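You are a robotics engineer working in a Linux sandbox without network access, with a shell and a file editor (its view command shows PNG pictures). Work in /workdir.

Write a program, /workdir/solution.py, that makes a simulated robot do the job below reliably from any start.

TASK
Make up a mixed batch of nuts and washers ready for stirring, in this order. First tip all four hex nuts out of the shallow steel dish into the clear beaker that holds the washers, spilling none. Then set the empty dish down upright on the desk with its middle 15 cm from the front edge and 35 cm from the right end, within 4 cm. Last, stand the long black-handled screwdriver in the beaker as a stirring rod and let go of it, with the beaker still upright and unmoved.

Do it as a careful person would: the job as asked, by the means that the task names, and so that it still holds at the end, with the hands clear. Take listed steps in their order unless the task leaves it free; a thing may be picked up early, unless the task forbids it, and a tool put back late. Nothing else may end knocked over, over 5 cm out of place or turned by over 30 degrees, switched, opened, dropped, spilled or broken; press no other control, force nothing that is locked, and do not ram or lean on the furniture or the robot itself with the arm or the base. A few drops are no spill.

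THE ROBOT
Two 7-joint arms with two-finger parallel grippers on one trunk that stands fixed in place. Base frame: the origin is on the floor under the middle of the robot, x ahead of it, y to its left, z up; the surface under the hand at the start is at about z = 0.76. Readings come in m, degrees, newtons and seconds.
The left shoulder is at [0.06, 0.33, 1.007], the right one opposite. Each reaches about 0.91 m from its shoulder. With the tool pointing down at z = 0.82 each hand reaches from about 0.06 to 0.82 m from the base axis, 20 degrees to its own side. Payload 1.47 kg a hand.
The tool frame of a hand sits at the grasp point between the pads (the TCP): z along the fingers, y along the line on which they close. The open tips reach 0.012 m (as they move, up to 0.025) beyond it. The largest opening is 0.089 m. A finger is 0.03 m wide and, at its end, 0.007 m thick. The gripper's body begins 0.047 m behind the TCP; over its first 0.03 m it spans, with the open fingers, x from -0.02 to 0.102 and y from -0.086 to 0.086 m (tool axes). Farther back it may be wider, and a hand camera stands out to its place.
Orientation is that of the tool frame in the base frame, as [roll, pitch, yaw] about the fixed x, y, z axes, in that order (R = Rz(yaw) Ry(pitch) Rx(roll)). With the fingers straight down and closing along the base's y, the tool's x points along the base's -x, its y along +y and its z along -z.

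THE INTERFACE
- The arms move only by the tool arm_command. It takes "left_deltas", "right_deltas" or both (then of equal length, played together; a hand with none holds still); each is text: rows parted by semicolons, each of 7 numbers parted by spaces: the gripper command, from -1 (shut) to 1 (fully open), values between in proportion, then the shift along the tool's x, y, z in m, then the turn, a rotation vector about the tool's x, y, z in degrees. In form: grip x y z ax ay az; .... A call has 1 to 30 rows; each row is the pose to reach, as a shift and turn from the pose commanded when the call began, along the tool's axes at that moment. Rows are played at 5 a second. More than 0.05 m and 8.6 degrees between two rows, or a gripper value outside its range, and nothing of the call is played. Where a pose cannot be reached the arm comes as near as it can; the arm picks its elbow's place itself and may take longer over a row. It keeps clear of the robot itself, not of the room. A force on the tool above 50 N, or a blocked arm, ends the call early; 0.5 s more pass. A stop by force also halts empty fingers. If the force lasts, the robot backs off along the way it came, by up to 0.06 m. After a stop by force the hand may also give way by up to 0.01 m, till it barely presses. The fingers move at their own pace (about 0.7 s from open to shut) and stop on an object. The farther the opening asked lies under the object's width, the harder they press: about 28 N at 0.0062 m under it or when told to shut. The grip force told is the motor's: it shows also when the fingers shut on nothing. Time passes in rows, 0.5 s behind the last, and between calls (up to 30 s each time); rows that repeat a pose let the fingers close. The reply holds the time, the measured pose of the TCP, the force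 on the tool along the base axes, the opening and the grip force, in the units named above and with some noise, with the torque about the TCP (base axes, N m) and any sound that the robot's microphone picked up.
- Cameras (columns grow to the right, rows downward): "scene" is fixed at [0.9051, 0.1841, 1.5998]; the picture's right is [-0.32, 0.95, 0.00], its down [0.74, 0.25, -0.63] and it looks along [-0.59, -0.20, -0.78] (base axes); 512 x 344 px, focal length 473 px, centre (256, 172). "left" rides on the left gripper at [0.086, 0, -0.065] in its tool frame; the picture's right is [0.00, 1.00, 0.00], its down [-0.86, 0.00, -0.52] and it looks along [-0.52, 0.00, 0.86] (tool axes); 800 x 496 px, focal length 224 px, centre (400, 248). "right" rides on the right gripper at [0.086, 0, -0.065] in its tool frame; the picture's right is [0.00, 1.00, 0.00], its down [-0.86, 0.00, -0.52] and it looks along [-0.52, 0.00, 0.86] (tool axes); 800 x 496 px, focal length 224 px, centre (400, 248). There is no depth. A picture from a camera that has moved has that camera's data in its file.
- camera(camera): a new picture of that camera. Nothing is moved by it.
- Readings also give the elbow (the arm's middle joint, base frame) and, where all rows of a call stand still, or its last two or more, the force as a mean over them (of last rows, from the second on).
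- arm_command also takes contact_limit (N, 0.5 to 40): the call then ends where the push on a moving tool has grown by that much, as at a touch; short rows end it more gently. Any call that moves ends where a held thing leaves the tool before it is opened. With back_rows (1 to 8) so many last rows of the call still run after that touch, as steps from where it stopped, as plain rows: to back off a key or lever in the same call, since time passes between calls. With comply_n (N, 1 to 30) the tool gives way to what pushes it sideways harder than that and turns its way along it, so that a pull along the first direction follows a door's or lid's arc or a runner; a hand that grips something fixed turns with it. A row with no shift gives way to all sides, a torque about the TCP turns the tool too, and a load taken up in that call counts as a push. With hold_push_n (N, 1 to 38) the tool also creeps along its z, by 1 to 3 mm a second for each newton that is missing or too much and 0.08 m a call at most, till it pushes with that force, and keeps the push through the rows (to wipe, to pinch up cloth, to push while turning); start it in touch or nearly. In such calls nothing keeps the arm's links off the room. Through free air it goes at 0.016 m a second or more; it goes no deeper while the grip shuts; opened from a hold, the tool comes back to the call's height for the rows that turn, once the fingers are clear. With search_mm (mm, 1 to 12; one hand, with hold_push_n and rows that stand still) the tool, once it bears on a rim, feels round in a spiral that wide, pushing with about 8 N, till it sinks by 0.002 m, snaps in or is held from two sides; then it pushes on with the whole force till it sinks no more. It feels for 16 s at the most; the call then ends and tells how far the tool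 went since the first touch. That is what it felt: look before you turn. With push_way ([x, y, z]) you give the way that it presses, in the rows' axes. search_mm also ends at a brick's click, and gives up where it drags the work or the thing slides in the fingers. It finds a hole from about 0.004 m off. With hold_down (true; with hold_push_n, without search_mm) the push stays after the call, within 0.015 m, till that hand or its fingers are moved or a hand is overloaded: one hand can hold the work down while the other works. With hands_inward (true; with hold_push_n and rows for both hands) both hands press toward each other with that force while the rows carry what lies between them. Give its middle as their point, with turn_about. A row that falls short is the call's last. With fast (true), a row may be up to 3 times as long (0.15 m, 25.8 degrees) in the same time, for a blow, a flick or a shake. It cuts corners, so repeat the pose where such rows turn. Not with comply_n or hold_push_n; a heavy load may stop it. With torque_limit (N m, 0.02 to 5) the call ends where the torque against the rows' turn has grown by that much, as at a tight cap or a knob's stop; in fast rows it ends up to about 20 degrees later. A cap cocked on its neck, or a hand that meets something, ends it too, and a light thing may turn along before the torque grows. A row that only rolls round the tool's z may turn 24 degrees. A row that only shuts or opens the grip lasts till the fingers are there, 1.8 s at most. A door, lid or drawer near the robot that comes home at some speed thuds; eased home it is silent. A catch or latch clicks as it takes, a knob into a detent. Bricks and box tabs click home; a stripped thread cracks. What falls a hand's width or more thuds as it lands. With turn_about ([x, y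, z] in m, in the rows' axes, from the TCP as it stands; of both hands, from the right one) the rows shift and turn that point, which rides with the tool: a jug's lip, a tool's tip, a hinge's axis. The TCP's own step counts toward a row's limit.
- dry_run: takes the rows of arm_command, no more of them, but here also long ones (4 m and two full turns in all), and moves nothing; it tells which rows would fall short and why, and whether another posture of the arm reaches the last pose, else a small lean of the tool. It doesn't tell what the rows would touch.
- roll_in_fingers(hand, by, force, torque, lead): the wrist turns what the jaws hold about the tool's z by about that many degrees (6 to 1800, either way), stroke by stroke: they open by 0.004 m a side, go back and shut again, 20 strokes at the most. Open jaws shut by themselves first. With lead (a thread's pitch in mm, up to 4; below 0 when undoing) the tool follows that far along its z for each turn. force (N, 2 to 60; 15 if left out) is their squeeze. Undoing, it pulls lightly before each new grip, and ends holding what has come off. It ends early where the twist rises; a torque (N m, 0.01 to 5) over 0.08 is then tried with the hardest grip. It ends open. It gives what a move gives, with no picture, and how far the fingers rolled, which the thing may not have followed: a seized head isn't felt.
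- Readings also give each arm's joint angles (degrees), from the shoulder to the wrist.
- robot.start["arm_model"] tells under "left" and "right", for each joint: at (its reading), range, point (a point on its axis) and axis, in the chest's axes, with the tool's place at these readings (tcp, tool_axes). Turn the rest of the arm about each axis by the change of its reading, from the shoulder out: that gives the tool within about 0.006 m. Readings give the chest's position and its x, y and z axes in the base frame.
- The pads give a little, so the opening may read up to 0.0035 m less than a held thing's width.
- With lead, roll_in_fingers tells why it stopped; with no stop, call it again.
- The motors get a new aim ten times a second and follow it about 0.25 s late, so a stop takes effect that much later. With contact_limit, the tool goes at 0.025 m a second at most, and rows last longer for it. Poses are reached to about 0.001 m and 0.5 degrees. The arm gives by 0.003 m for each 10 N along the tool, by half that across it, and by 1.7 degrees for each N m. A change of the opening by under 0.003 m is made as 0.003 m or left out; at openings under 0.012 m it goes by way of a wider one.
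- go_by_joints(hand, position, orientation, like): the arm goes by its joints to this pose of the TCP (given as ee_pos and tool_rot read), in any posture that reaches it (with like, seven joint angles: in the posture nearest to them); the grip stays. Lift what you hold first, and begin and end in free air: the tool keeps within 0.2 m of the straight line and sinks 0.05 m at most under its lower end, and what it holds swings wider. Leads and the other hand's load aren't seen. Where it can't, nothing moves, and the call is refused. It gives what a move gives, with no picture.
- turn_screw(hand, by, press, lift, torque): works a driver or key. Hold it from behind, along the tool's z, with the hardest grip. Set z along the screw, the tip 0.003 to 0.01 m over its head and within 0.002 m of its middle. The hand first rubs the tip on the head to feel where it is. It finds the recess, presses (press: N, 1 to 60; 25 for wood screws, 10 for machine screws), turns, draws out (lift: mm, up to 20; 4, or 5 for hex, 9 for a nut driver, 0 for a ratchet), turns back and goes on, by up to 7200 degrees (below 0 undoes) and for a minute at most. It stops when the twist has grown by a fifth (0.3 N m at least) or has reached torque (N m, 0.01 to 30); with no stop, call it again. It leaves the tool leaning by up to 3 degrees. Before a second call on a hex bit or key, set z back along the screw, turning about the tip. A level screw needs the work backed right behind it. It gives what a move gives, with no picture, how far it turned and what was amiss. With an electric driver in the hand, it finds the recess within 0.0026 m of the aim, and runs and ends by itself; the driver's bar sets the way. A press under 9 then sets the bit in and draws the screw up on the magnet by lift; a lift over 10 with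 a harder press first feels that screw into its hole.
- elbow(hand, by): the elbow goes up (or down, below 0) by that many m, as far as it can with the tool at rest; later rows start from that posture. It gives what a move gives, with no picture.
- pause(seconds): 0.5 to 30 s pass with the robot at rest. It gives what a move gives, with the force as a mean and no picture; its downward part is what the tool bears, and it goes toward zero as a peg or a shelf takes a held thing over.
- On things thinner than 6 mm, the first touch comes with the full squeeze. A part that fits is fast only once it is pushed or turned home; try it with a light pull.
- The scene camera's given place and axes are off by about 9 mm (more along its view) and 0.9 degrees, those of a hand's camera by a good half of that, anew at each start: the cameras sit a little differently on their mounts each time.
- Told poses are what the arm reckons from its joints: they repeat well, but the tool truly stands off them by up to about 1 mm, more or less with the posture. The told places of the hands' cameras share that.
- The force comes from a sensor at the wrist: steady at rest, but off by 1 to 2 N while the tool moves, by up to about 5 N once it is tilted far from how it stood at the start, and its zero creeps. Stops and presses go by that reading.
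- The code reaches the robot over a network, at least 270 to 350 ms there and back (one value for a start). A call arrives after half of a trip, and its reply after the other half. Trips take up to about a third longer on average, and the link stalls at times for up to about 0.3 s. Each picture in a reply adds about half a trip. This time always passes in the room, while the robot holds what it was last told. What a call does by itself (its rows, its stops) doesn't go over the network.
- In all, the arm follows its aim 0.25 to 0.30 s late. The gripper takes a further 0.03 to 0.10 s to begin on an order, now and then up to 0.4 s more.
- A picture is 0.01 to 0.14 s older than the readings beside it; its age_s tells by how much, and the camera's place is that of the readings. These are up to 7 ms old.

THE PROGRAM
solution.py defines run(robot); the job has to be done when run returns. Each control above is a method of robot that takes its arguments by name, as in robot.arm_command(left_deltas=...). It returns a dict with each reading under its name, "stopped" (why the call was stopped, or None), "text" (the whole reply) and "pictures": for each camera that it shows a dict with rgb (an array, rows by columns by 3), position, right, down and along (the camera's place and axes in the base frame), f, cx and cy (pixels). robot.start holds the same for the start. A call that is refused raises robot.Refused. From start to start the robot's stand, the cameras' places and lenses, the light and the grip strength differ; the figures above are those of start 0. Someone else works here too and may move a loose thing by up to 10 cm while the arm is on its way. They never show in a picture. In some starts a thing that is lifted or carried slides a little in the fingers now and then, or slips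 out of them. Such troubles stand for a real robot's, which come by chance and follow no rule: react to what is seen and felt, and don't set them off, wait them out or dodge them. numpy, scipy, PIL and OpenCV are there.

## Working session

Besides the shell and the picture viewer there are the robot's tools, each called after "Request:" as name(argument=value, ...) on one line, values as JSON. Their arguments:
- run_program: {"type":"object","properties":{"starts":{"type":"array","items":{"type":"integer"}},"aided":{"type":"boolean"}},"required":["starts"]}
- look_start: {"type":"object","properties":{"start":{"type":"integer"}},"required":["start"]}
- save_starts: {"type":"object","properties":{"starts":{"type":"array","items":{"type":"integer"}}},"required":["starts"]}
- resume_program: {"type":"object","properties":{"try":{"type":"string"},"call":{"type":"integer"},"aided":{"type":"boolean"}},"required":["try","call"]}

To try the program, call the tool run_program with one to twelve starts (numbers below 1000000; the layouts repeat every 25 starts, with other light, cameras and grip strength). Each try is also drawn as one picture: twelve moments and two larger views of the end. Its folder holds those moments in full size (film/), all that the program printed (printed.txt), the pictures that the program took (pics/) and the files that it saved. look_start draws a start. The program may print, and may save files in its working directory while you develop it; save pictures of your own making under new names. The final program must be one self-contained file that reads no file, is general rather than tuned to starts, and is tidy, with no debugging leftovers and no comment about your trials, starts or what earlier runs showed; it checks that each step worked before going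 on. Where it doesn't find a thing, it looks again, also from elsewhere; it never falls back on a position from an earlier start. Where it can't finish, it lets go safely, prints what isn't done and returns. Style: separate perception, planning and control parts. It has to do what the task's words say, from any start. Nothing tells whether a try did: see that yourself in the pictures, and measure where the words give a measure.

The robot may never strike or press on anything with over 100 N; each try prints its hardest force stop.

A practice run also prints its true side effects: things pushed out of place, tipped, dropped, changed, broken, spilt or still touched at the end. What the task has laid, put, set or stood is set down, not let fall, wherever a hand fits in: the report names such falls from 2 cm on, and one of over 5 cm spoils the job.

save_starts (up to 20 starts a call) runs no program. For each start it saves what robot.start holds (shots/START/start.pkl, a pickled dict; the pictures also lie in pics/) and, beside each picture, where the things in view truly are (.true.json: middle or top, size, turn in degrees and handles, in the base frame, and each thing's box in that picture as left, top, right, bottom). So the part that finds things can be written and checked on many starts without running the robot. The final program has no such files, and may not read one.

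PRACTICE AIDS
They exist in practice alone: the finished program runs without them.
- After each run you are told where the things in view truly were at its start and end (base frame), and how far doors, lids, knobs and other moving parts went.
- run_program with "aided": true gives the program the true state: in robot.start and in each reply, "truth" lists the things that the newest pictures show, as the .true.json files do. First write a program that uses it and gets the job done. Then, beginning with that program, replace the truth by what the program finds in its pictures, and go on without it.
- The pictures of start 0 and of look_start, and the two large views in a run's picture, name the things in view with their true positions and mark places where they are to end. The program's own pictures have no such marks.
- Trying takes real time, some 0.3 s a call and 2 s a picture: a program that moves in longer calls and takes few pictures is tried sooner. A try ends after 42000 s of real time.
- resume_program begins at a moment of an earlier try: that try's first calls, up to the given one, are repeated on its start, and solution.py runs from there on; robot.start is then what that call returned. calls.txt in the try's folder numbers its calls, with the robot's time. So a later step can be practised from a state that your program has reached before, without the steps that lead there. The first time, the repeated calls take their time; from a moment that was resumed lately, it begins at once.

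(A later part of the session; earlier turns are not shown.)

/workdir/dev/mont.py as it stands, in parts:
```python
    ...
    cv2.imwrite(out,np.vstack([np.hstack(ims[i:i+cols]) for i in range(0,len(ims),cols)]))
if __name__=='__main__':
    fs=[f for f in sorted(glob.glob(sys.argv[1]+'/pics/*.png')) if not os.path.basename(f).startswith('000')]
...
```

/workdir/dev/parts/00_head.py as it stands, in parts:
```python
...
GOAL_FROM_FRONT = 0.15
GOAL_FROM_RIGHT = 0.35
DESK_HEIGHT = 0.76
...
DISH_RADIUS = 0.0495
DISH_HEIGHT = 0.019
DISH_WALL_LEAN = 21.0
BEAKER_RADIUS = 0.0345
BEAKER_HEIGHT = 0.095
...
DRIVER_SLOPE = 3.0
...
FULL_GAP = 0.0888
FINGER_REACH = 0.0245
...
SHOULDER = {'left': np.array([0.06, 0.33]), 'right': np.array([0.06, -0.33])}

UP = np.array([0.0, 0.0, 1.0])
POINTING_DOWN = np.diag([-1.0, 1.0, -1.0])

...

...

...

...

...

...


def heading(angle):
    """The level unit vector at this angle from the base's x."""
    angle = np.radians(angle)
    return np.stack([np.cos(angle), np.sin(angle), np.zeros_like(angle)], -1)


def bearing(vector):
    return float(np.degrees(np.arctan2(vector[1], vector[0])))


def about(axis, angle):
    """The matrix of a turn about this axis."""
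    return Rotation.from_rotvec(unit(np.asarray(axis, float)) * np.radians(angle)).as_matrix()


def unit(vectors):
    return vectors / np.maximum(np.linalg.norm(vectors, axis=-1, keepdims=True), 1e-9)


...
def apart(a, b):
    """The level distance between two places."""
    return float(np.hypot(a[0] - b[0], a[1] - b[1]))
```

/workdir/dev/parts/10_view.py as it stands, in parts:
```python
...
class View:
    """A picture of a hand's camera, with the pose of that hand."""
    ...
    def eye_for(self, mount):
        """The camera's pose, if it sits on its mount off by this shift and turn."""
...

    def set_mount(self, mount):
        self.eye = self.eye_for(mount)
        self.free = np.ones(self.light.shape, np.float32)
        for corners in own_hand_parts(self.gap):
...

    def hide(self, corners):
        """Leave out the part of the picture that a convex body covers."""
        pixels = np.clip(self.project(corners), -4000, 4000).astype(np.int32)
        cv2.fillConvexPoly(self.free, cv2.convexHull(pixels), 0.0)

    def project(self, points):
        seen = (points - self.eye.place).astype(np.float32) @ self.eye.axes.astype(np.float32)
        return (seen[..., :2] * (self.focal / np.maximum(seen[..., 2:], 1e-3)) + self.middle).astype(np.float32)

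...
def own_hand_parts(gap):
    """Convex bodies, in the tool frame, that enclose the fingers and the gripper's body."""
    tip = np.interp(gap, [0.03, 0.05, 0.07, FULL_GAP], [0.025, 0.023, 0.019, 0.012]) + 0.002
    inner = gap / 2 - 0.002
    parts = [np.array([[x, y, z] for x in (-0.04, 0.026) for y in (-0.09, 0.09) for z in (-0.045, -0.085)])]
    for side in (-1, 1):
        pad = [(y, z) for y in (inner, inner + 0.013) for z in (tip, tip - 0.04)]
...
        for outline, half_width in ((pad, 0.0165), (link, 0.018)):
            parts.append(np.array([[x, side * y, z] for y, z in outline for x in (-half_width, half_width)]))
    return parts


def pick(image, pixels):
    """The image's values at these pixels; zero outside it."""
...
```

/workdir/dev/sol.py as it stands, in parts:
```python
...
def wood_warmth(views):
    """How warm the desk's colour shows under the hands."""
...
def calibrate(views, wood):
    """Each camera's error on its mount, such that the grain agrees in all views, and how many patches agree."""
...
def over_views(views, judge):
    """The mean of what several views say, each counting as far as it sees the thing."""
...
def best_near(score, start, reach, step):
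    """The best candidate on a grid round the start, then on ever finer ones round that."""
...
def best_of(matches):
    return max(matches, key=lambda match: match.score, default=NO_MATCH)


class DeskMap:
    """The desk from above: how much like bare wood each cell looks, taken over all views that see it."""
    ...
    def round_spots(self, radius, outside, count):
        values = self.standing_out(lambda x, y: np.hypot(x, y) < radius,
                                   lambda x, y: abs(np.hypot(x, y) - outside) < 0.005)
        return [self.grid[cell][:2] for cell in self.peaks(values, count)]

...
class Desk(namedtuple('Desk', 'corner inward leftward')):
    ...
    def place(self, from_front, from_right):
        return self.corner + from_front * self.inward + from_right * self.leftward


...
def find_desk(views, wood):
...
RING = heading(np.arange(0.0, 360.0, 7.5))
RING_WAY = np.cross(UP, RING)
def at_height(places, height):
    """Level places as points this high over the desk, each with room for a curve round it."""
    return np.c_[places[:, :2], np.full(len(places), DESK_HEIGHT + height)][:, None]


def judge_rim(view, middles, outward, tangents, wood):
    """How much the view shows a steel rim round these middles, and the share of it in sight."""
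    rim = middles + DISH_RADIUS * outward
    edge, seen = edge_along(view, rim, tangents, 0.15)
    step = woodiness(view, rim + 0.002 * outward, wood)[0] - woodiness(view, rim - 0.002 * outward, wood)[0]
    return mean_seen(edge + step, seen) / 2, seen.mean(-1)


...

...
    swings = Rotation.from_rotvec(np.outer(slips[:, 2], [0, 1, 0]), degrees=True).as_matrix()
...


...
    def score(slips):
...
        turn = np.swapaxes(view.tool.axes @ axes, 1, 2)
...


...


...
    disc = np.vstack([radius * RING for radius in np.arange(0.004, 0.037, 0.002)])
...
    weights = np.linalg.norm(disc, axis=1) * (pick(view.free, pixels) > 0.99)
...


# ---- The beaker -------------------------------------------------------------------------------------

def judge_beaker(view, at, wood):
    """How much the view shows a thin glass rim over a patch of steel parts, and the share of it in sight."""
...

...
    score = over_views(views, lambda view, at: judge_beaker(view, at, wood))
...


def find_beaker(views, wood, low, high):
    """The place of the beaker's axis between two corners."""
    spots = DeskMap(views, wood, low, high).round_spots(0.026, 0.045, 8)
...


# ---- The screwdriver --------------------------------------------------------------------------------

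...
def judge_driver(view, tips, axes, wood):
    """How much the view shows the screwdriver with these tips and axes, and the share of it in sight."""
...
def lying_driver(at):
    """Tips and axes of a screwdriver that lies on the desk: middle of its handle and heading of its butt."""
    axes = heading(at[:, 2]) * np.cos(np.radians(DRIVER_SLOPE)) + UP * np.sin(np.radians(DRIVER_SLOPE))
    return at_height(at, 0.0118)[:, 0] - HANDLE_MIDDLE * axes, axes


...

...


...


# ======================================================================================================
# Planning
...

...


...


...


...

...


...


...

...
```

View /workdir/tmp/a.png

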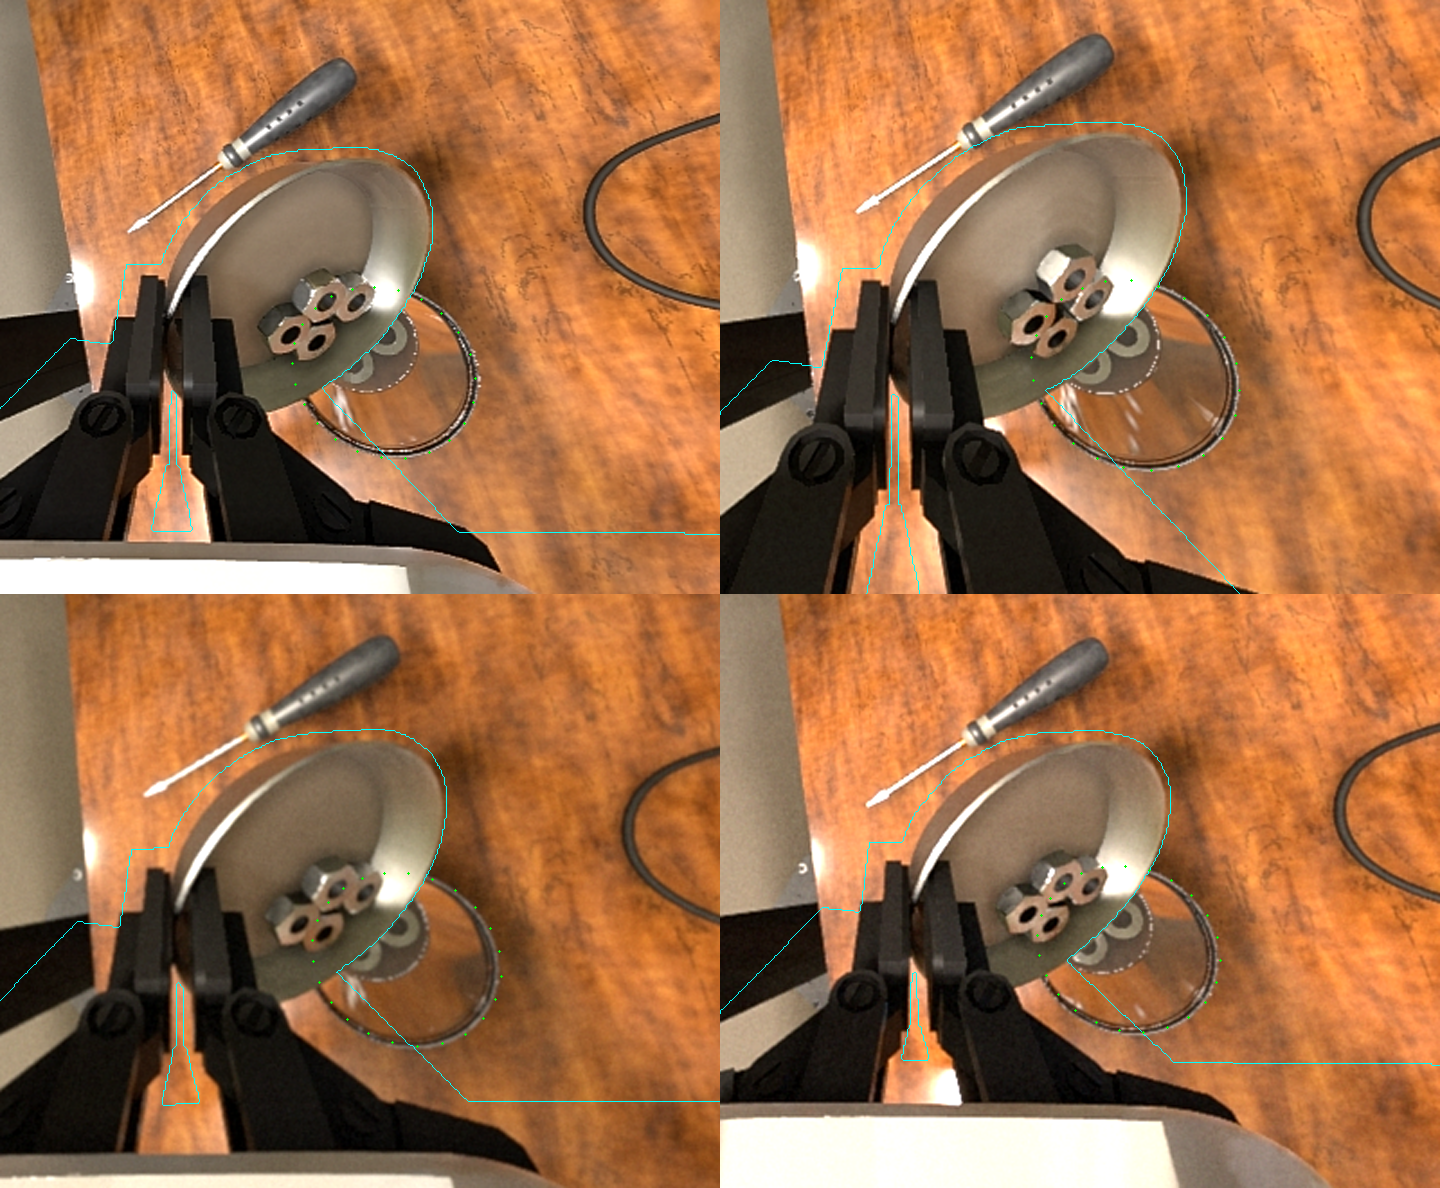

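```bash
cd /workdir/dev && ls parts && python3 - <<'E'
s=open('parts/10_view.py').read()
s=s.replace("link = [(inner, tip - 0.036), (inner + 0.022, tip - 0.032), (0.01, -0.05), (inner + 0.045, -0.05)]",
"link = [(inner, tip - 0.036), (inner + 0.019, tip - 0.034), (0.01, -0.05), (inner + 0.04, -0.05)]").replace("(link, 0.019)","(link, 0.018)")
open('parts/10_view.py','w').write(s)
s=open('parts/00_head.py').read()
s=s.replace('''Pose = namedtuple('Pose', 'place axes')
''','''
class Pose(namedtuple('Pose', 'place axes')):
    """A frame: its origin, and its axes as the columns of a matrix."""

    def point(self, local):
        return self.place + np.asarray(local) @ self.axes.T

    def then(self, inner):
        """A frame that is given within this one."""
        return Pose(self.point(inner.place), self.axes @ inner.axes)

    def inverse(self):
        return Pose(-self.place @ self.axes, self.axes.T)

    def shifted(self, shift):
        return Pose(self.place + shift, self.axes)

    def advanced(self, distance):
        """This frame, moved along its own z."""
        return self.shifted(distance * self.axes[:, 2])
''')
open('parts/00_head.py','w').write(s)
s=open('parts/10_view.py').read()
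s=s.replace("self.hide(self.tool.place + corners @ self.tool.axes.T)","self.hide(self.tool.point(corners))")
s=s.replace("""        return Pose(self.told.place + self.told.axes @ mount[:3],
                    self.told.axes @ Rotation.from_rotvec(mount[3:]).as_matrix())""","""        return self.told.then(Pose(mount[:3], Rotation.from_rotvec(mount[3:]).as_matrix()))""")
open('parts/10_view.py','w').write(s)

s=open('parts/16_things.py').read()
a=s.index('def rims_in_hand'); b=s.index('# ---- The beaker')
s=s[:a]+'''def slipped(hold, pivot, slips):
    """Origins and axes, in the tool frame, of a held thing that has slid along x and z and swung about y."""
    swings = Rotation.from_rotvec(np.outer(slips[:, 2], [0, 1, 0]), degrees=True).as_matrix()
    return pivot + slips[:, :2] @ [[1, 0, 0], [0, 0, 1]] + swings @ (hold.place - pivot), swings @ hold.axes


def find_dish_slip(view, wood, hold):
    """How far the pinched dish has slid and swung from this hold."""
    def score(slips):
        middles, axes = slipped(hold, PAD_END, slips)
        turn = np.swapaxes(view.tool.axes @ axes, 1, 2)
        fit = judge_rim(view, view.tool.point(middles)[:, None], RING @ turn, RING_WAY @ turn, wood)[0]
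        return fit - 0.003 * abs(slips[:, 2])
    return best_near(score, (0, 0.005, 0), (0.007, 0.011, 14), (0.001, 0.001, 2))


def dish_outline(rim):
    """Points that enclose the dish with this rim."""
    return rim.point(np.vstack([(DISH_RADIUS + 0.004) * RING, (DISH_RADIUS - 0.003) * RING - 0.022 * UP]))


def has_nuts(view, rim):
    """Whether the dish's floor shows sharp edges, as nuts have and the smooth steel has not."""
    disc = np.vstack([radius * RING for radius in np.arange(0.004, 0.037, 0.002)])
    pixels = view.project(rim.point(disc - 0.012 * UP))
    weights = np.linalg.norm(disc, axis=1) * (pick(view.free, pixels) > 0.99)
    share = weights @ (pick(view.edges, pixels)[:, 2] > 0.06 ** 2) / max(weights.sum(), 1e-9)
    NOTE('clutter', round(share, 2))
    return share > 0.22


'''+s[b:]
a=s.index('def find_beaker'); b=s.index('# ---- The screwdriver')
s=s[:a]+'''def beaker_near(views, wood, place):
    """The place of the beaker's axis, if it is close to this one."""
    score = over_views(views, lambda view, at: judge_beaker(view, at, wood))
    return best_near(score, place, (0.015, 0.015), (0.0015, 0.0015))


def find_beaker(views, wood, low, high):
    """The place of the beaker's axis between two corners."""
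    spots = DeskMap(views, wood, low, high).round_spots(0.026, 0.045, 8)
    return best_of(beaker_near(views, wood, spot) for spot in spots)


'''+s[b:]
s+='''
def find_driver_slip(views, wood, tool, hold):
    """How far the screwdriver has slid and swung from this hold, with the holding tool at this pose."""
    def judge(view, slips):
        tips, axes = slipped(hold, PAD_END, slips)
        return judge_driver(view, tool.point(tips), axes[..., 0] @ tool.axes.T, wood)
    fit = over_views(views, judge)
    return best_near(lambda slips: fit(slips) - 5 * abs(slips[:, 0]) - 0.01 * abs(slips[:, 2]),
                     (0, 0.005, 0), (0.008, 0.01, 8), (0.002, 0.001, 1))


def find_standing_driver(views, wood, beaker):
    """The screwdriver with its tip on the beaker's floor: where its axis meets the floor and the rim's plane."""
    def judge(view, at):
        tips, tops = at_height(beaker + at[:, :2], 0.008), at_height(beaker + at[:, 2:], BEAKER_HEIGHT)
        return judge_driver(view, tips[:, 0], unit(tops - tips)[:, 0], wood)
    score = over_views(views, judge)
    ring = heading(np.arange(0, 360, 10.0))[:, :2]
    feet = np.vstack([0.028 * ring[::2], 0.02 * ring[::3], 0.01 * ring[::6]])
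    rough = np.array([[*foot, *top] for foot in feet for top in 0.025 * ring])
    return best_of(best_near(score, rough[k], [0.004] * 4, [0.002] * 4) for k in np.argsort(-score(rough))[:3])

'''
open('parts/16_things.py','w').write(s)
s=open('parts/00_head.py').read()
a=s.index('\ndef dish_tool_axes')
s=s[:a].replace("SHOULDER =","PAD_END = np.array([0.0, 0.0, 0.017])\nSHOULDER =")
open('parts/00_head.py','w').write(s)
E
cat > parts/20_plan.py <<'E'

# ======================================================================================================
# Planning
# ======================================================================================================

TRAVEL_HEIGHT = DESK_HEIGHT + 0.17
LOWEST_YAW = {'left': -25.0, 'right': -335.0}


def on_desk(place, height=0.0):
    return np.array([place[0], place[1], DESK_HEIGHT + height])


def hanging(place, height, yaw, pitch=0.0, roll=0.0):
    """A tool pose this high over a place, with the fingers down and the camera looking toward the yaw."""
    return Pose(on_desk(place, height), about(UP, yaw) @ about((0, 1, 0), pitch) @ about((1, 0, 0), roll)
                @ POINTING_DOWN)


REST = {'left': hanging((0.42, 0.36), 0.34, 105), 'right': hanging((0.42, -0.36), 0.34, -50)}
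SURVEYS = (
    {'left': (hanging((0.5, 0.15), 0.26, 15), hanging((0.46, 0.24), 0.24, 105, 15)),
     'right': (hanging((0.5, -0.05), 0.26, -15), hanging((0.46, -0.14), 0.24, -100, 15))},
    {'left': (hanging((0.55, 0.3), 0.33, 100), hanging((0.52, 0.05), 0.33, 10)),
     'right': (hanging((0.52, -0.1), 0.33, -10), hanging((0.48, -0.4), 0.33, -80))},
)


def viewpoints(hand, place):
    """Poses from which a hand's camera sees a place and its surroundings: near at first, then from elsewhere."""
    yaws = (-40, -100, -20, -70, -10) if hand == 'right' else (195, 130, 170, 100, 60)
    shifts = ((0, 0), (0, 0), (-0.08, 0), (0, 0.12), (0, -0.12))
    for yaw, height, shift in zip(yaws, (0.22, 0.26, 0.32, 0.32, 0.32), shifts):
        reach = np.asarray(place[:2]) + shift + 0.03 * heading(yaw)[:2] - SHOULDER[hand]
        yield hanging(SHOULDER[hand] + reach * min(1.0, 0.64 / np.linalg.norm(reach)), height, yaw)


def yaw_of(hand, axes):
    """The tool's yaw, counted within the range through which that hand's wrist turns."""
    return (bearing(axes[:, 1]) - 90 - LOWEST_YAW[hand]) % 360 + LOWEST_YAW[hand]


def steps_between(start, end, stride, turn):
    """Poses from one pose to another, no farther apart than this stride and turn."""
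    rotation = Rotation.from_matrix(start.axes.T @ end.axes).as_rotvec()
    count = int(max(np.linalg.norm(end.place - start.place) / stride, np.degrees(np.linalg.norm(rotation)) / turn)) + 1
    return [Pose(start.place + share * (end.place - start.place),
                 start.axes @ Rotation.from_rotvec(share * rotation).as_matrix())
            for share in np.arange(1, count + 1) / count]


def route(hand, start, end):
    """Waypoints for an empty hand: up clear of the things, across with the wrist turning its free way, down."""
    def raised(pose):
        return pose.shifted(max(0.0, TRAVEL_HEIGHT - pose.place[2]) * UP)
    first, last = raised(start), raised(end)
    swing = yaw_of(hand, end.axes) - yaw_of(hand, start.axes)
    halfway = [Pose((first.place + last.place) / 2, about(UP, swing / 2) @ start.axes)] if abs(swing) > 150 else []
    return [first, *halfway, last, end]


def beaker_clearance(tool, gap, beaker):
    """How far the hand, with its camera and wrist, stays from the beaker."""
    body = [(x, y, z) for x in np.linspace(-0.035, 0.102, 7) for y in (-0.04, 0, 0.04) for z in (-0.047, -0.08, -0.12)]
    fingers = [(x, side * (gap / 2 + out), z) for x in (-0.018, 0.018) for side in (-1, 1)
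               for out, z in ((0.008, FINGER_REACH), (0.02, -0.012), (0.04, -0.047))]
    points = tool.point(body + fingers)
    beside = np.linalg.norm(points[:, :2] - beaker, axis=1) - BEAKER_RADIUS - 0.005
    return float(np.maximum(beside, points[:, 2] - DESK_HEIGHT - BEAKER_HEIGHT).min())


def holding(thing, hold):
    """The tool pose that brings a thing, held like this, to this pose."""
    return thing.then(hold.inverse())


# ---- The dish: its frame lies in the middle of its rim, x away from the fingers and z up -------------

PINCH_GAP = 0.022
DISH_CARRY_LIFT = BEAKER_HEIGHT + 0.028
LIP_OVER_RIM = np.array([(0, DISH_HEIGHT + 0.028), (20, 0.03), (55, 0.016), (75, 0.004), (90, 0.001), (120, 0.001)])

Pour = namedtuple('Pour', 'way grip')


def level_dish(place, angle, lift=0.0):
    return Pose(on_desk(place, DISH_HEIGHT + lift), about(UP, angle))


def pinch_pose(place, angle):
    """The tool pose with one finger on either side of the dish's wall, short of its floor."""
    axes = about(UP, angle - 90) @ about((1, 0, 0), DISH_WALL_LEAN) @ POINTING_DOWN
    return Pose(on_desk(place, 0.008) - 0.0425 * heading(angle), axes).advanced(-FINGER_REACH)


def pinch_hold(tool, angle):
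    """The dish in the tool frame, when the fingers have shut at this pose on the wall of the standing dish."""
    tips = tool.advanced(FINGER_REACH).place
    wall = 0.0425 - (DESK_HEIGHT + 0.008 - tips[2]) * np.tan(np.radians(DISH_WALL_LEAN))
    return tool.inverse().then(level_dish(tips + wall * heading(angle), angle))


def pinch_headings(place, beaker, liked, avoided=()):
    """Headings from which to pinch the dish here: best those clear of the beaker and near the liked one."""
    def cost(angle):
        clearance = min(beaker_clearance(pinch_pose(place, angle).advanced(-back), PINCH_GAP, beaker)
                        for back in (0.0, 0.04))
        return (max(0.0, 0.035 - clearance) * 1e4 + abs(angle - liked)
                + 200 * any(abs(angle - other) < 35 for other in avoided))
    return sorted(np.arange(-130.0, 61.0, 10.0), key=cost)


def pour_options(beaker):
    """Ways to tip the dish, across the arm's reach, and the heading that it then has from the fingers."""
    across = bearing(beaker - SHOULDER['right']) - 90
    return [Pour(across + turn, across + turn + offset)
            for offset in (45, 58, 70) for turn in (0, 15, -15, 30)]


def tipped_dish(beaker, pour, tilt):
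    """The dish at this tilt, with the lowest point of its rim just over the beaker's mouth."""
    way = heading(pour.way)
    tipping = about(np.cross(UP, way), tilt)
    lip = on_desk(beaker, BEAKER_HEIGHT + np.interp(tilt, *LIP_OVER_RIM.T)) - 0.008 * way
    return Pose(lip - tipping @ way * DISH_RADIUS, tipping @ about(UP, pour.grip))


# ---- The screwdriver: its frame lies in its tip, x toward the butt -----------------------------------

DRIVER_GRIP_AT = 0.165


def driver_frame(tip, angle, rise):
    """The screwdriver with its tip here and its butt toward this heading, raised by this angle."""
    return Pose(tip, about(UP, angle) @ about((0, 1, 0), -rise))


def lying_frame(at):
    return driver_frame(lying_driver(at[None])[0][0], at[2], DRIVER_SLOPE)


def handle_pose(at):
    """The tool pose with the fingertips on the desk on either side of the handle's thickest part."""
    return hanging(lying_frame(at).point((DRIVER_GRIP_AT, 0, 0)), FINGER_REACH, at[2] + 180)


def standing_headings(beaker):
    """Headings toward which the screwdriver may lean in the beaker."""
    return bearing(beaker - SHOULDER['left']) + np.array([45, 60, 30, 75, 15])


def driver_in_beaker(beaker, angle, lean, tip_back, tip_height):
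    return driver_frame(on_desk(beaker, tip_height) - tip_back * heading(angle), angle, 90 - lean)


def watch_pose(beaker):
    """The right hand's pose for seeing the beaker and what is held over it from the side."""
    return hanging(beaker + (0.075, -0.185), 0.19, -10, roll=35)

E
cat > parts/30_control.py <<'E'

# ======================================================================================================
# Control
# ======================================================================================================

class Setback(Exception):
    """A step did not work as meant and may be tried again."""


class Unfinished(Exception):
    """The job cannot be carried on."""


class Arm:
    """One arm, moved through poses in the base frame."""
    FREE, CARRY, GENTLE = (0.04, 7.5), (0.02, 5.0), (0.006, 2.0)

    def __init__(self, robot, hand):
        self.robot, self.hand = robot, hand
        self.reading = robot.start
        self.asked_gap = FULL_GAP
        self.mount = np.zeros(6)
        self.hold = None

    @property
    def pose(self):
        return Pose(np.array(self.reading[self.hand + '_ee_pos'], float),
                    Rotation.from_euler('xyz', self.reading[self.hand + '_tool_rot'], degrees=True).as_matrix())

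    @property
    def gap(self):
        return self.reading[self.hand + '_finger_gap']

    @property
    def load(self):
        """The pose of the held thing."""
        return self.pose.then(self.hold)

    def look(self):
        picture = self.robot.camera(camera=self.hand)['pictures'][self.hand]
        return View(picture, self.hand, self.pose, self.gap, self.mount)

    def rows(self, poses):
        grip, here, rows = 2 * self.asked_gap / FULL_GAP - 1, self.pose.inverse(), []
        for pose in poses:
            change = here.then(pose)
            turn = Rotation.from_matrix(change.axes).as_rotvec(degrees=True)
            rows.append(' '.join(f'{value:.5f}' for value in (grip, *change.place, *turn)))
        return {self.hand + '_deltas': '; '.join(rows)}

    def reaches(self, poses):
        return 'fall short' not in self.robot.dry_run(**self.rows(poses))['text']

    def play(self, poses, **options):
        """Play the poses; tell whether that ended early."""
        for first in range(0, len(poses), 30):
            self.reading = self.robot.arm_command(**self.rows(poses[first:first + 30]), **options)
            if self.hold is not None and self.gap < 0.002:
                self.hold = None
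                raise Setback(f'the {self.hand} hand lost what it held')
            if self.reading['stopped']:
                return True
        return False

    def move(self, waypoints, pace, slack=0.008):
        """Move through free air and check the arrival."""
        poses = []
        for start, end in zip([self.pose, *waypoints], waypoints):
            poses += steps_between(start, end, *pace)
        if self.play(poses):
            raise Setback(f'the {self.hand} arm was stopped: {self.reading["stopped"]}')
        if np.linalg.norm(self.pose.place - poses[-1].place) > slack:
            raise Setback(f'the {self.hand} arm fell short')

    def travel(self, pose, gap=None, slack=0.008):
        """Take the empty hand to a pose, over the things on the desk."""
        waypoints = route(self.hand, self.pose, pose)
        if gap is not None and self.pose.place[2] < TRAVEL_HEIGHT - 0.04:
            self.move(waypoints[:1], self.FREE)
        self.asked_gap = self.asked_gap if gap is None else gap
        self.move(waypoints, self.FREE, slack)

    def carry(self, frames, pace):
        """Take the held thing through these poses."""
        self.move([holding(frame, self.hold) for frame in frames], pace)

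    def feel_toward(self, pose, force, stride=0.002):
        """Move slowly toward a pose; tell whether the tool touched something on the way."""
        return self.play(steps_between(self.pose, pose, stride, 2.0), contact_limit=force)

    def set_gap(self, gap):
        self.asked_gap = gap
        self.play([self.pose])

    def release(self, gap):
        self.hold = None
        self.set_gap(gap)


class Job:
    """The three steps, each checked with the cameras and tried again after a setback."""
    FINDERS = {'dish': (find_dish, 0.38), 'beaker': (find_beaker, 0.42), 'screwdriver': (find_driver, 0.48)}

    def __init__(self, robot):
        self.robot = robot
        self.left, self.right = Arm(robot, 'left'), Arm(robot, 'right')
        self.wood = self.desk = None
        self.places = {}
        self.first_slip = None
        self.bad_pinches = []
        self.to_do = [('tip the nuts into the beaker', self.tip_nuts),
                      ('set the dish down at its place', self.place_dish),
                      ('stand the screwdriver in the beaker', self.stand_driver)]

    def run(self):
        self.attempt(self.survey)
        while self.to_do:
            self.attempt(self.to_do[0][1])
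            self.to_do.pop(0)

    def attempt(self, step, tries=7):
        for _ in range(tries):
            try:
                return step()
            except Setback as setback:
                print(f'Setback: {setback}.')
        raise Unfinished('too many setbacks')

    # ---- Looking ------------------------------------------------------------------------------------

    def survey(self):
        """Look over the desk with both hands, calibrate their cameras and find the desk's edges and the things."""
        views = []
        for poses in SURVEYS:
            fresh = []
            for arm in (self.left, self.right):
                for pose in poses[arm.hand]:
                    arm.travel(pose, slack=0.1)
                    fresh.append(arm.look())
                arm.travel(REST[arm.hand], slack=0.1)
            views += fresh
            self.wood = wood_warmth(views)
            mounts, agreeing = calibrate(views, self.wood)
            self.left.mount, self.right.mount = mounts['left'], mounts['right']
            self.desk = find_desk(views, self.wood)
            if self.desk is None or agreeing < 40:
                continue
            front = self.desk.corner[0]
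            if all([self.spot(name, fresh, ((front, -0.6), (front + 0.4, 0.6))) for name in self.FINDERS]):
                return
        raise Setback('the desk or a thing on it was not found')

    def spot(self, name, views, corners=None):
        """Find a thing in these views, by default round its last place; tell whether it was found."""
        finder, least = self.FINDERS[name]
        if corners is None:
            corners = (self.places[name][:2] - 0.14, self.places[name][:2] + 0.14)
        match = finder(views, self.wood, *corners)
        NOTE('spot', name, match)
        if match.score >= least:
            self.places[name] = match.at
        return match.score >= least

    def locate(self, name, arm):
        """Find a thing anew with an empty hand, from one viewpoint after another."""
        for pose in viewpoints(arm.hand, self.places[name]):
            arm.travel(pose, FULL_GAP, slack=0.1)
            view = arm.look()
            if self.spot(name, [view]):
                return view
        self.survey()
        raise Setback(f'the {name} had to be sought all over the desk')

    def recheck(self, name, view, tolerance):
        """Make sure that a thing is still about where it was last seen."""
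        before = self.places[name]
        if not self.spot(name, [view]):
            raise Setback(f'the {name} is not to be seen at its place')
        if apart(self.places[name], before) > tolerance:
            raise Setback(f'the {name} has moved')

    def follow_slip(self, arm, match, least):
        """Bring the hold up to date with a measured slip; return how far the thing has slid toward the tips."""
        NOTE('slip', match)
        if match.score < least:
            return None
        slip = match.at - self.first_slip
        arm.hold = Pose(*(part[0] for part in slipped(self.first_hold, PAD_END, slip[None])))
        return slip[1]

    # ---- The dish -----------------------------------------------------------------------------------

    def pick_dish(self, liked):
        """Pinch the dish's wall with the right hand and lift the dish a little."""
        arm = self.right
        self.spot('beaker', [self.locate('dish', arm)])
        for angle in pinch_headings(self.places['dish'], self.places['beaker'], liked, self.bad_pinches):
            pinch = pinch_pose(self.places['dish'], angle)
            if arm.reaches([pinch.advanced(-0.11), pinch]):
                break
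        else:
            raise Unfinished('the dish is out of reach')
        arm.travel(pinch.advanced(-0.11), PINCH_GAP)
        self.recheck('dish', arm.look(), 0.015)
        arm.move([pinch_pose(self.places['dish'], angle).advanced(-0.03)], Arm.CARRY)
        self.recheck('dish', arm.look(), 0.006)
        pinch = pinch_pose(self.places['dish'], angle)
        if not arm.feel_toward(pinch, 3.0, 0.004):
            arm.set_gap(0.012)
            arm.feel_toward(pinch.advanced(0.008), 2.0, 0.001)
        deep_enough = arm.pose.place[2] < pinch.place[2] + 0.0005
        if deep_enough:
            arm.set_gap(0.0)
        hold = pinch_hold(arm.pose, angle)
        match = find_dish_slip(arm.look(), self.wood, hold)
        NOTE('pinch', angle, arm.pose.place[2] - pinch.place[2], arm.gap, match)
        if not (deep_enough and 0.002 < arm.gap < 0.011 and match.score > 0.45):
            self.bad_pinches.append(angle)
            self.leave_dish()
            raise Setback('the fingers did not get a proper hold of the dish')
        arm.hold = self.first_hold = hold
        self.first_slip = match.at
        arm.move([arm.pose.shifted(0.025 * UP)], Arm.GENTLE)
        self.check_dish(0.0055)

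    def check_dish(self, allowed):
        """Look how the dish sits in the fingers; where it has slid farther than allowed, set it back down."""
        arm = self.right
        view = arm.look()
        slid = self.follow_slip(arm, find_dish_slip(view, self.wood, self.first_hold), 0.4)
        if slid is None or slid > allowed:
            self.set_dish_down(self.places['dish'])
            raise Setback('the dish slid in the fingers')
        return view

    def leave_dish(self):
        self.right.release(PINCH_GAP)
        self.right.move([self.right.pose.advanced(-0.03)], Arm.GENTLE)
        self.right.move([self.right.pose.advanced(-0.08)], Arm.CARRY)

    def set_dish_down(self, place):
        """Carry the level dish over a place, lower it till it touches and let go."""
        arm = self.right
        here = arm.load.place
        angle = pinch_headings(place, self.places['beaker'], bearing(arm.load.axes[:, 0]))[0]
        arm.carry(dish_route(here, place, angle, self.places['beaker']), Arm.CARRY)
        self.places['dish'] = np.array(place)
        self.follow_slip(arm, find_dish_slip(arm.look(), self.wood, self.first_hold), 0.4)
        touched = arm.feel_toward(holding(level_dish(place, angle, -0.008), arm.hold), 2.0, 0.001)
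        NOTE('down', touched, arm.load.place)
        if not touched or arm.load.place[2] > DESK_HEIGHT + DISH_HEIGHT + 0.01:
            arm.move([arm.pose.shifted(0.03 * UP)], Arm.GENTLE)
            raise Setback('the dish did not come to rest on the desk')
        self.leave_dish()

    def tip_nuts(self):
        arm = self.right
        if arm.hold is None:
            self.locate('beaker', arm)
            self.pick_dish(pour_options(self.places['beaker'])[0].grip)
        arm.carry([level_dish(arm.load.place, bearing(arm.load.axes[:, 0]), DISH_CARRY_LIFT)], Arm.CARRY)
        view = self.check_dish(0.007)
        view.hide(dish_outline(arm.load))
        self.spot('beaker', [view])
        beaker = self.places['beaker']
        for pour in pour_options(beaker):
            if arm.reaches([holding(tipped_dish(beaker, pour, tilt), arm.hold) for tilt in range(0, 121, 15)]):
                break
        else:
            raise Unfinished('the beaker is out of reach')
        NOTE('pour', pour)

        def tilt(start, end, pace):
            arm.carry([tipped_dish(beaker, pour, angle) for angle in np.linspace(start, end, 5)[1:]], pace)

        arm.carry([tipped_dish(beaker, pour, 0)], (0.015, 4.0))
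        self.check_dish(0.011)
        tilt(0, 55, (0.015, 2.5))
        view = arm.look()
        view.hide(dish_outline(arm.load))
        match = beaker_near([view], self.wood, beaker)
        NOTE('confirm', match)
        if match.score < 0.55 or apart(match.at, beaker) > 0.008:
            tilt(55, 0, Arm.CARRY)
            self.set_dish_down(self.places['dish'])
            raise Setback('the beaker is not under the dish')
        tilt(55, 99, (0.015, 1.0))
        tilt(99, 115, (0.015, 2.0))
        tilt(115, 0, (0.02, 6.5))
        view = arm.look()
        self.follow_slip(arm, find_dish_slip(view, self.wood, self.first_hold), 0.4)
        if has_nuts(view, arm.load):
            raise Setback('there are still nuts in the dish')

    def place_dish(self):
        arm, goal = self.right, self.desk.place(GOAL_FROM_FRONT, GOAL_FROM_RIGHT)
        if arm.hold is None:
            self.locate('dish', arm)
            if apart(self.places['dish'], goal) < 0.02:
                return
            self.pick_dish(0.0)
        self.set_dish_down(goal)
        view = arm.look()
        self.recheck('dish', view, 0.02)
        has_nuts(view, level_dish(self.places['dish'], 0.0))

    # ---- The screwdriver ----------------------------------------------------------------------------

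    def pick_driver(self):
        """Grip the handle with the left hand, as deep as the desk allows, and lift the screwdriver a little."""
        arm = self.left
        self.locate('screwdriver', arm)
        arm.travel(handle_pose(self.places['screwdriver']).shifted(0.14 * UP), 0.05)
        self.recheck('screwdriver', arm.look(), 0.02)
        lying = self.places['screwdriver']
        arm.move([handle_pose(lying).shifted(0.06 * UP)], Arm.CARRY)
        self.recheck('screwdriver', arm.look(), 0.008)
        lying = (lying + self.places['screwdriver']) / 2
        grip = handle_pose(lying)
        if not arm.feel_toward(grip.shifted(0.004 * UP), 3.0, 0.004):
            arm.set_gap(0.034)
            arm.feel_toward(grip.shifted(-0.003 * UP), 1.5, 0.001)
        deep_enough = arm.pose.place[2] < grip.place[2] + 0.005
        if deep_enough:
            arm.set_gap(0.0)
        NOTE('grip', arm.pose.place[2] - grip.place[2], arm.gap)
        if not (deep_enough and 0.019 < arm.gap < 0.031):
            self.leave_lying_driver()
            raise Setback('the fingers did not get a proper hold of the screwdriver')
        arm.hold = self.first_hold = arm.pose.inverse().then(lying_frame(lying))
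        self.first_slip = self.driver_slip().at
        arm.move([arm.pose.shifted(0.025 * UP)], Arm.GENTLE)
        slid = self.follow_slip(arm, self.driver_slip(), 0.3)
        if slid is not None and slid > 0.0035:
            self.lay_driver_down()
            raise Setback('the screwdriver slid in the fingers')

    def driver_slip(self):
        views = [self.left.look(), self.right.look()]
        return find_driver_slip(views[1:], self.wood, self.left.pose, self.first_hold)

    def leave_lying_driver(self):
        self.left.release(0.05)
        self.left.move([self.left.pose.shifted(0.05 * UP)], Arm.CARRY)

    def lay_driver_down(self):
        """Lay the held screwdriver back where it was taken from."""
        arm, lying = self.left, lying_frame(self.places['screwdriver'])
        clear = lying.shifted(max(arm.load.place[2] - lying.place[2], 0.02) * UP)
        arm.carry([clear, lying.shifted(0.02 * UP)], Arm.CARRY)
        arm.feel_toward(holding(lying.shifted(-0.008 * UP), arm.hold), 1.5)
        self.leave_lying_driver()

    def watch_beaker(self):
        """Put the right hand where it sees the beaker from the side."""
        self.locate('beaker', self.right)
        self.right.travel(watch_pose(self.places['beaker']), slack=0.05)

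    def stand_driver(self):
        arm = self.left
        if arm.hold is None:
            self.watch_beaker()
            self.pick_driver()
        self.spot('beaker', [self.right.look()])
        beaker = self.places['beaker']
        for angle in standing_headings(beaker):
            over, within, bottom = (driver_in_beaker(beaker, angle, *stage) for stage in
                                    ((20, 0.0, BEAKER_HEIGHT + 0.022), (20, 0.018, 0.07), (22, 0.023, 0.035)))
            if arm.reaches([holding(frame, arm.hold) for frame in (over, bottom.shifted(-0.035 * UP))]):
                break
        else:
            raise Unfinished('the beaker is out of reach')
        arm.carry(driver_route(arm.load, over), Arm.CARRY)
        self.follow_slip(arm, self.driver_slip(), 0.3)
        self.recheck('beaker', self.right.look(), 0.008)
        arm.carry([over, within, bottom], (0.01, 3.0))
        self.follow_slip(arm, self.driver_slip(), 0.3)
        touched = arm.feel_toward(holding(bottom.shifted(-0.045 * UP), arm.hold), 1.5)
        depth = arm.load.place[2] - DESK_HEIGHT
        NOTE('touch', touched, depth)
        if not touched:
            arm.carry([bottom, within, over], (0.01, 3.0))
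            raise Setback("the screwdriver did not touch the beaker's floor")
        arm.carry([driver_in_beaker(beaker, angle, 26, 0.023, depth + 0.001)], (0.005, 1.0))
        arm.release(0.035)
        self.robot.pause(seconds=1.0)
        arm.set_gap(0.07)
        arm.move([arm.pose.advanced(-0.08)], (0.01, 3.0))
        views = [arm.look(), self.right.look()]
        match = beaker_near(views, self.wood, beaker)
        NOTE('end', match, find_standing_driver(views, self.wood, beaker))
        arm.move([arm.pose.shifted(0.08 * UP)], Arm.FREE)
        arm.move([REST['left']], Arm.FREE, 0.1)
        self.right.move([REST['right']], Arm.FREE, 0.1)


def run(robot):
    job = Job(robot)
    try:
        job.run()
    except (Unfinished, robot.Refused) as trouble:
        print(f'Giving up: {trouble}. Not done: ' + '; '.join(name for name, _ in job.to_do) + '.')
E
python3 - <<'E'
s=open('/workdir/dev/parts/20_plan.py').read()
s=s.replace('''def pour_options(''','''def passes_near(start, end, place, distance):
    """Whether the level way between two points comes within this distance of a place."""
    return min(apart(point, place) for point in np.linspace(start[:2], end[:2], 40)) < distance


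def dish_route(start, place, angle, beaker):
    """Poses of the level dish from where its rim is now to just above a place, over the beaker where need be."""
    low = level_dish(place, angle, 0.015)
    blocked = passes_near(start, place, beaker, 0.19)
    if apart(start, place) < 0.02 or not blocked:
        return [level_dish(place, angle, min(0.04, start[2] - DESK_HEIGHT - DISH_HEIGHT)), low]
    return [level_dish(start, angle, DISH_CARRY_LIFT), level_dish(place, angle, DISH_CARRY_LIFT), low]


def pour_options(''')
s=s.replace('''def watch_pose(''','''def driver_route(start, over):
    """Poses of the screwdriver from where it is to over the beaker: its tip rises above the rim beside it."""
    if start.place[2] > over.place[2] - 0.01:
        return [over]
    away = unit((start.place - over.place) * (1, 1, 0))
    beside = over.shifted(min(0.09, apart(start.place, over.place)) * away)
    return [*steps_between(start, beside, 0.03, 12.0), over]


def watch_pose(''')
open('/workdir/dev/parts/20_plan.py','w').write(s)
E
cat > devhook.py <<'E'

# ---------------- development hooks ----------------
import pickle as _pk, inspect as _ins
np.set_printoptions(precision=4, suppress=True, linewidth=200)
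_LOG, _TXT, _CTX = [], [], {}
def _fmt(a):
    if isinstance(a, Match): return '%s %.2f' % (a.at, a.score)
    return '%.4f' % a if isinstance(a, float) else str(a)
def NOTE(*a):
    _TXT.append('%5.1f ' % _CTX.get('t', 0) + ' '.join(_fmt(x) for x in a))
_print = print
def print(*a):
    NOTE('PRINT', *a); _print('%d' % _CTX.get('t', 0), *a)
_look, _play, _run = Arm.look, Arm.play, run
def _truth(r):
    for t in r.get('truth') or []:
        if t['name'] in ('fuse dish', 'lab beaker', 'flat screwdriver'): _CTX[t['name']] = t
class _Rob:
    def __init__(s, r): s._r = r
    def __getattr__(s, k): return getattr(s._r, k)
    def camera(s, **k):
        r = s._r.camera(**k); _CTX['cam'] = r; _truth(r); return r
    def dry_run(s, **k):
        r = s._r.dry_run(**k)
        if 'fall short' in r['text']: NOTE('DRY', r['text'][:150])
        return r
def _look2(self):
    v = _look(self); r = _CTX['cam']; st = _ins.stack()
    tag = '/'.join(f.function for f in st[1:3])
    job = _CTX['job']
    _LOG.append(dict(tag=tag, hand=self.hand, tool=tuple(v.tool), gap=v.gap, mount=self.mount, wood=job.wood, truth=r.get('truth'), t=_CTX.get('t', 0),
                     places=dict(job.places), arms={a.hand: (tuple(a.pose), a.gap, None if a.hold is None else tuple(a.hold)) for a in (job.left, job.right)},
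                     pic={k: x for k, x in r['pictures'][self.hand].items() if k != 'rgb'}))
    extra = ''
    for a, n in ((job.right, 'fuse dish'), (job.left, 'flat screwdriver')):
        if a.hold is not None and n in _CTX: extra += ' true in-hand %s' % (a.pose.inverse().point(np.array(_CTX[n]['centre'])) * 1000).round(1)
    NOTE('look', len(_LOG) - 1, self.hand, tag + extra)
    return v
def _play2(self, poses, **o):
    try: return _play(self, poses, **o)
    finally:
        r = self.reading; _CTX['t'] = r['time']; _truth(r)
        if r.get('heard') or (r['stopped'] and 'as much as' not in r['stopped']): NOTE('HEARD/STOP', r.get('heard'), r['stopped'], self.pose.place)
Arm.look, Arm.play = _look2, _play2
_init = Job.__init__
def _init2(self, robot): _init(self, robot); _CTX['job'] = self
Job.__init__ = _init2
def run(robot):
    try: _run(_Rob(robot))
    finally:
        _pk.dump(_LOG, open('log2.pkl', 'wb')); open('log.txt', 'w').write('\n'.join(_TXT) + '\n')
E
cat > build.py <<'E'
import glob,sys,re
def source(): return ''.join(open(f).read() for f in sorted(glob.glob('/workdir/dev/parts/*.py'))).rstrip()+'\n'
def build(): open('/workdir/dev/sol.py','w').write(source()+'\ndef NOTE(*a): pass\n')
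if __name__=='__main__':
    build(); s=source()
    if 'final' in sys.argv: s=re.sub(r'(?m)^ *NOTE\(.*\n','',s)
    else:
        s+=open('/workdir/dev/devhook.py').read()
        for f in sys.argv[1:]: s+=open(f).read()
    open('/workdir/solution.py','w').write(s)
E
python3 build.py && python3 -c "
import sys; sys.path.insert(0,'/workdir/dev')
from sol import *
np.set_printoptions(precision=4,suppress=True)
p=pinch_pose(np.array([.54,-.13]),40.); print(p, pinch_hold(p.advanced(.004),40.))
print(pinch_headings(np.array([.54,-.13]),np.array([.52,.03]),-7)[:8])
for a in range(-30,61,10): print(a, round(beaker_clearance(pinch_pose(np.array([.54,-.13]),float(a)),.022,np.array([.52,.03])),3),end='; ')
print(handle_pose(np.array([.517,.186,18.])))
"
```

```text
00_head.py
10_view.py
12_calib.py
14_fit.py
16_things.py
Pose(place=array([ 0.5007, -0.163 ,  0.7909]), axes=array([[-0.6428,  0.7152,  0.2745],
       [ 0.766 ,  0.6001,  0.2304],
       [ 0.    ,  0.3584, -0.9336]])) Pose(place=array([-0.    ,  0.0436,  0.0255]), axes=array([[ 0.    ,  1.    ,  0.    ],
       [ 0.9336, -0.    ,  0.3584],
       [ 0.3584,  0.    , -0.9336]]))
[np.float64(20.0), np.float64(30.0), np.float64(40.0), np.float64(10.0), np.float64(50.0), np.float64(60.0), np.float64(-130.0), np.float64(0.0)]
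-30 -0.012; -20 0.002; -10 0.015; 0 0.019; 10 0.031; 20 0.047; 30 0.065; 40 0.083; 50 0.102; 60 0.12; Pose(place=array([0.536 , 0.1922, 0.7845]), axes=array([[ 0.9511,  0.309 ,  0.    ],
       [ 0.309 , -0.9511,  0.    ],
       [ 0.    ,  0.    , -1.    ]]))
```

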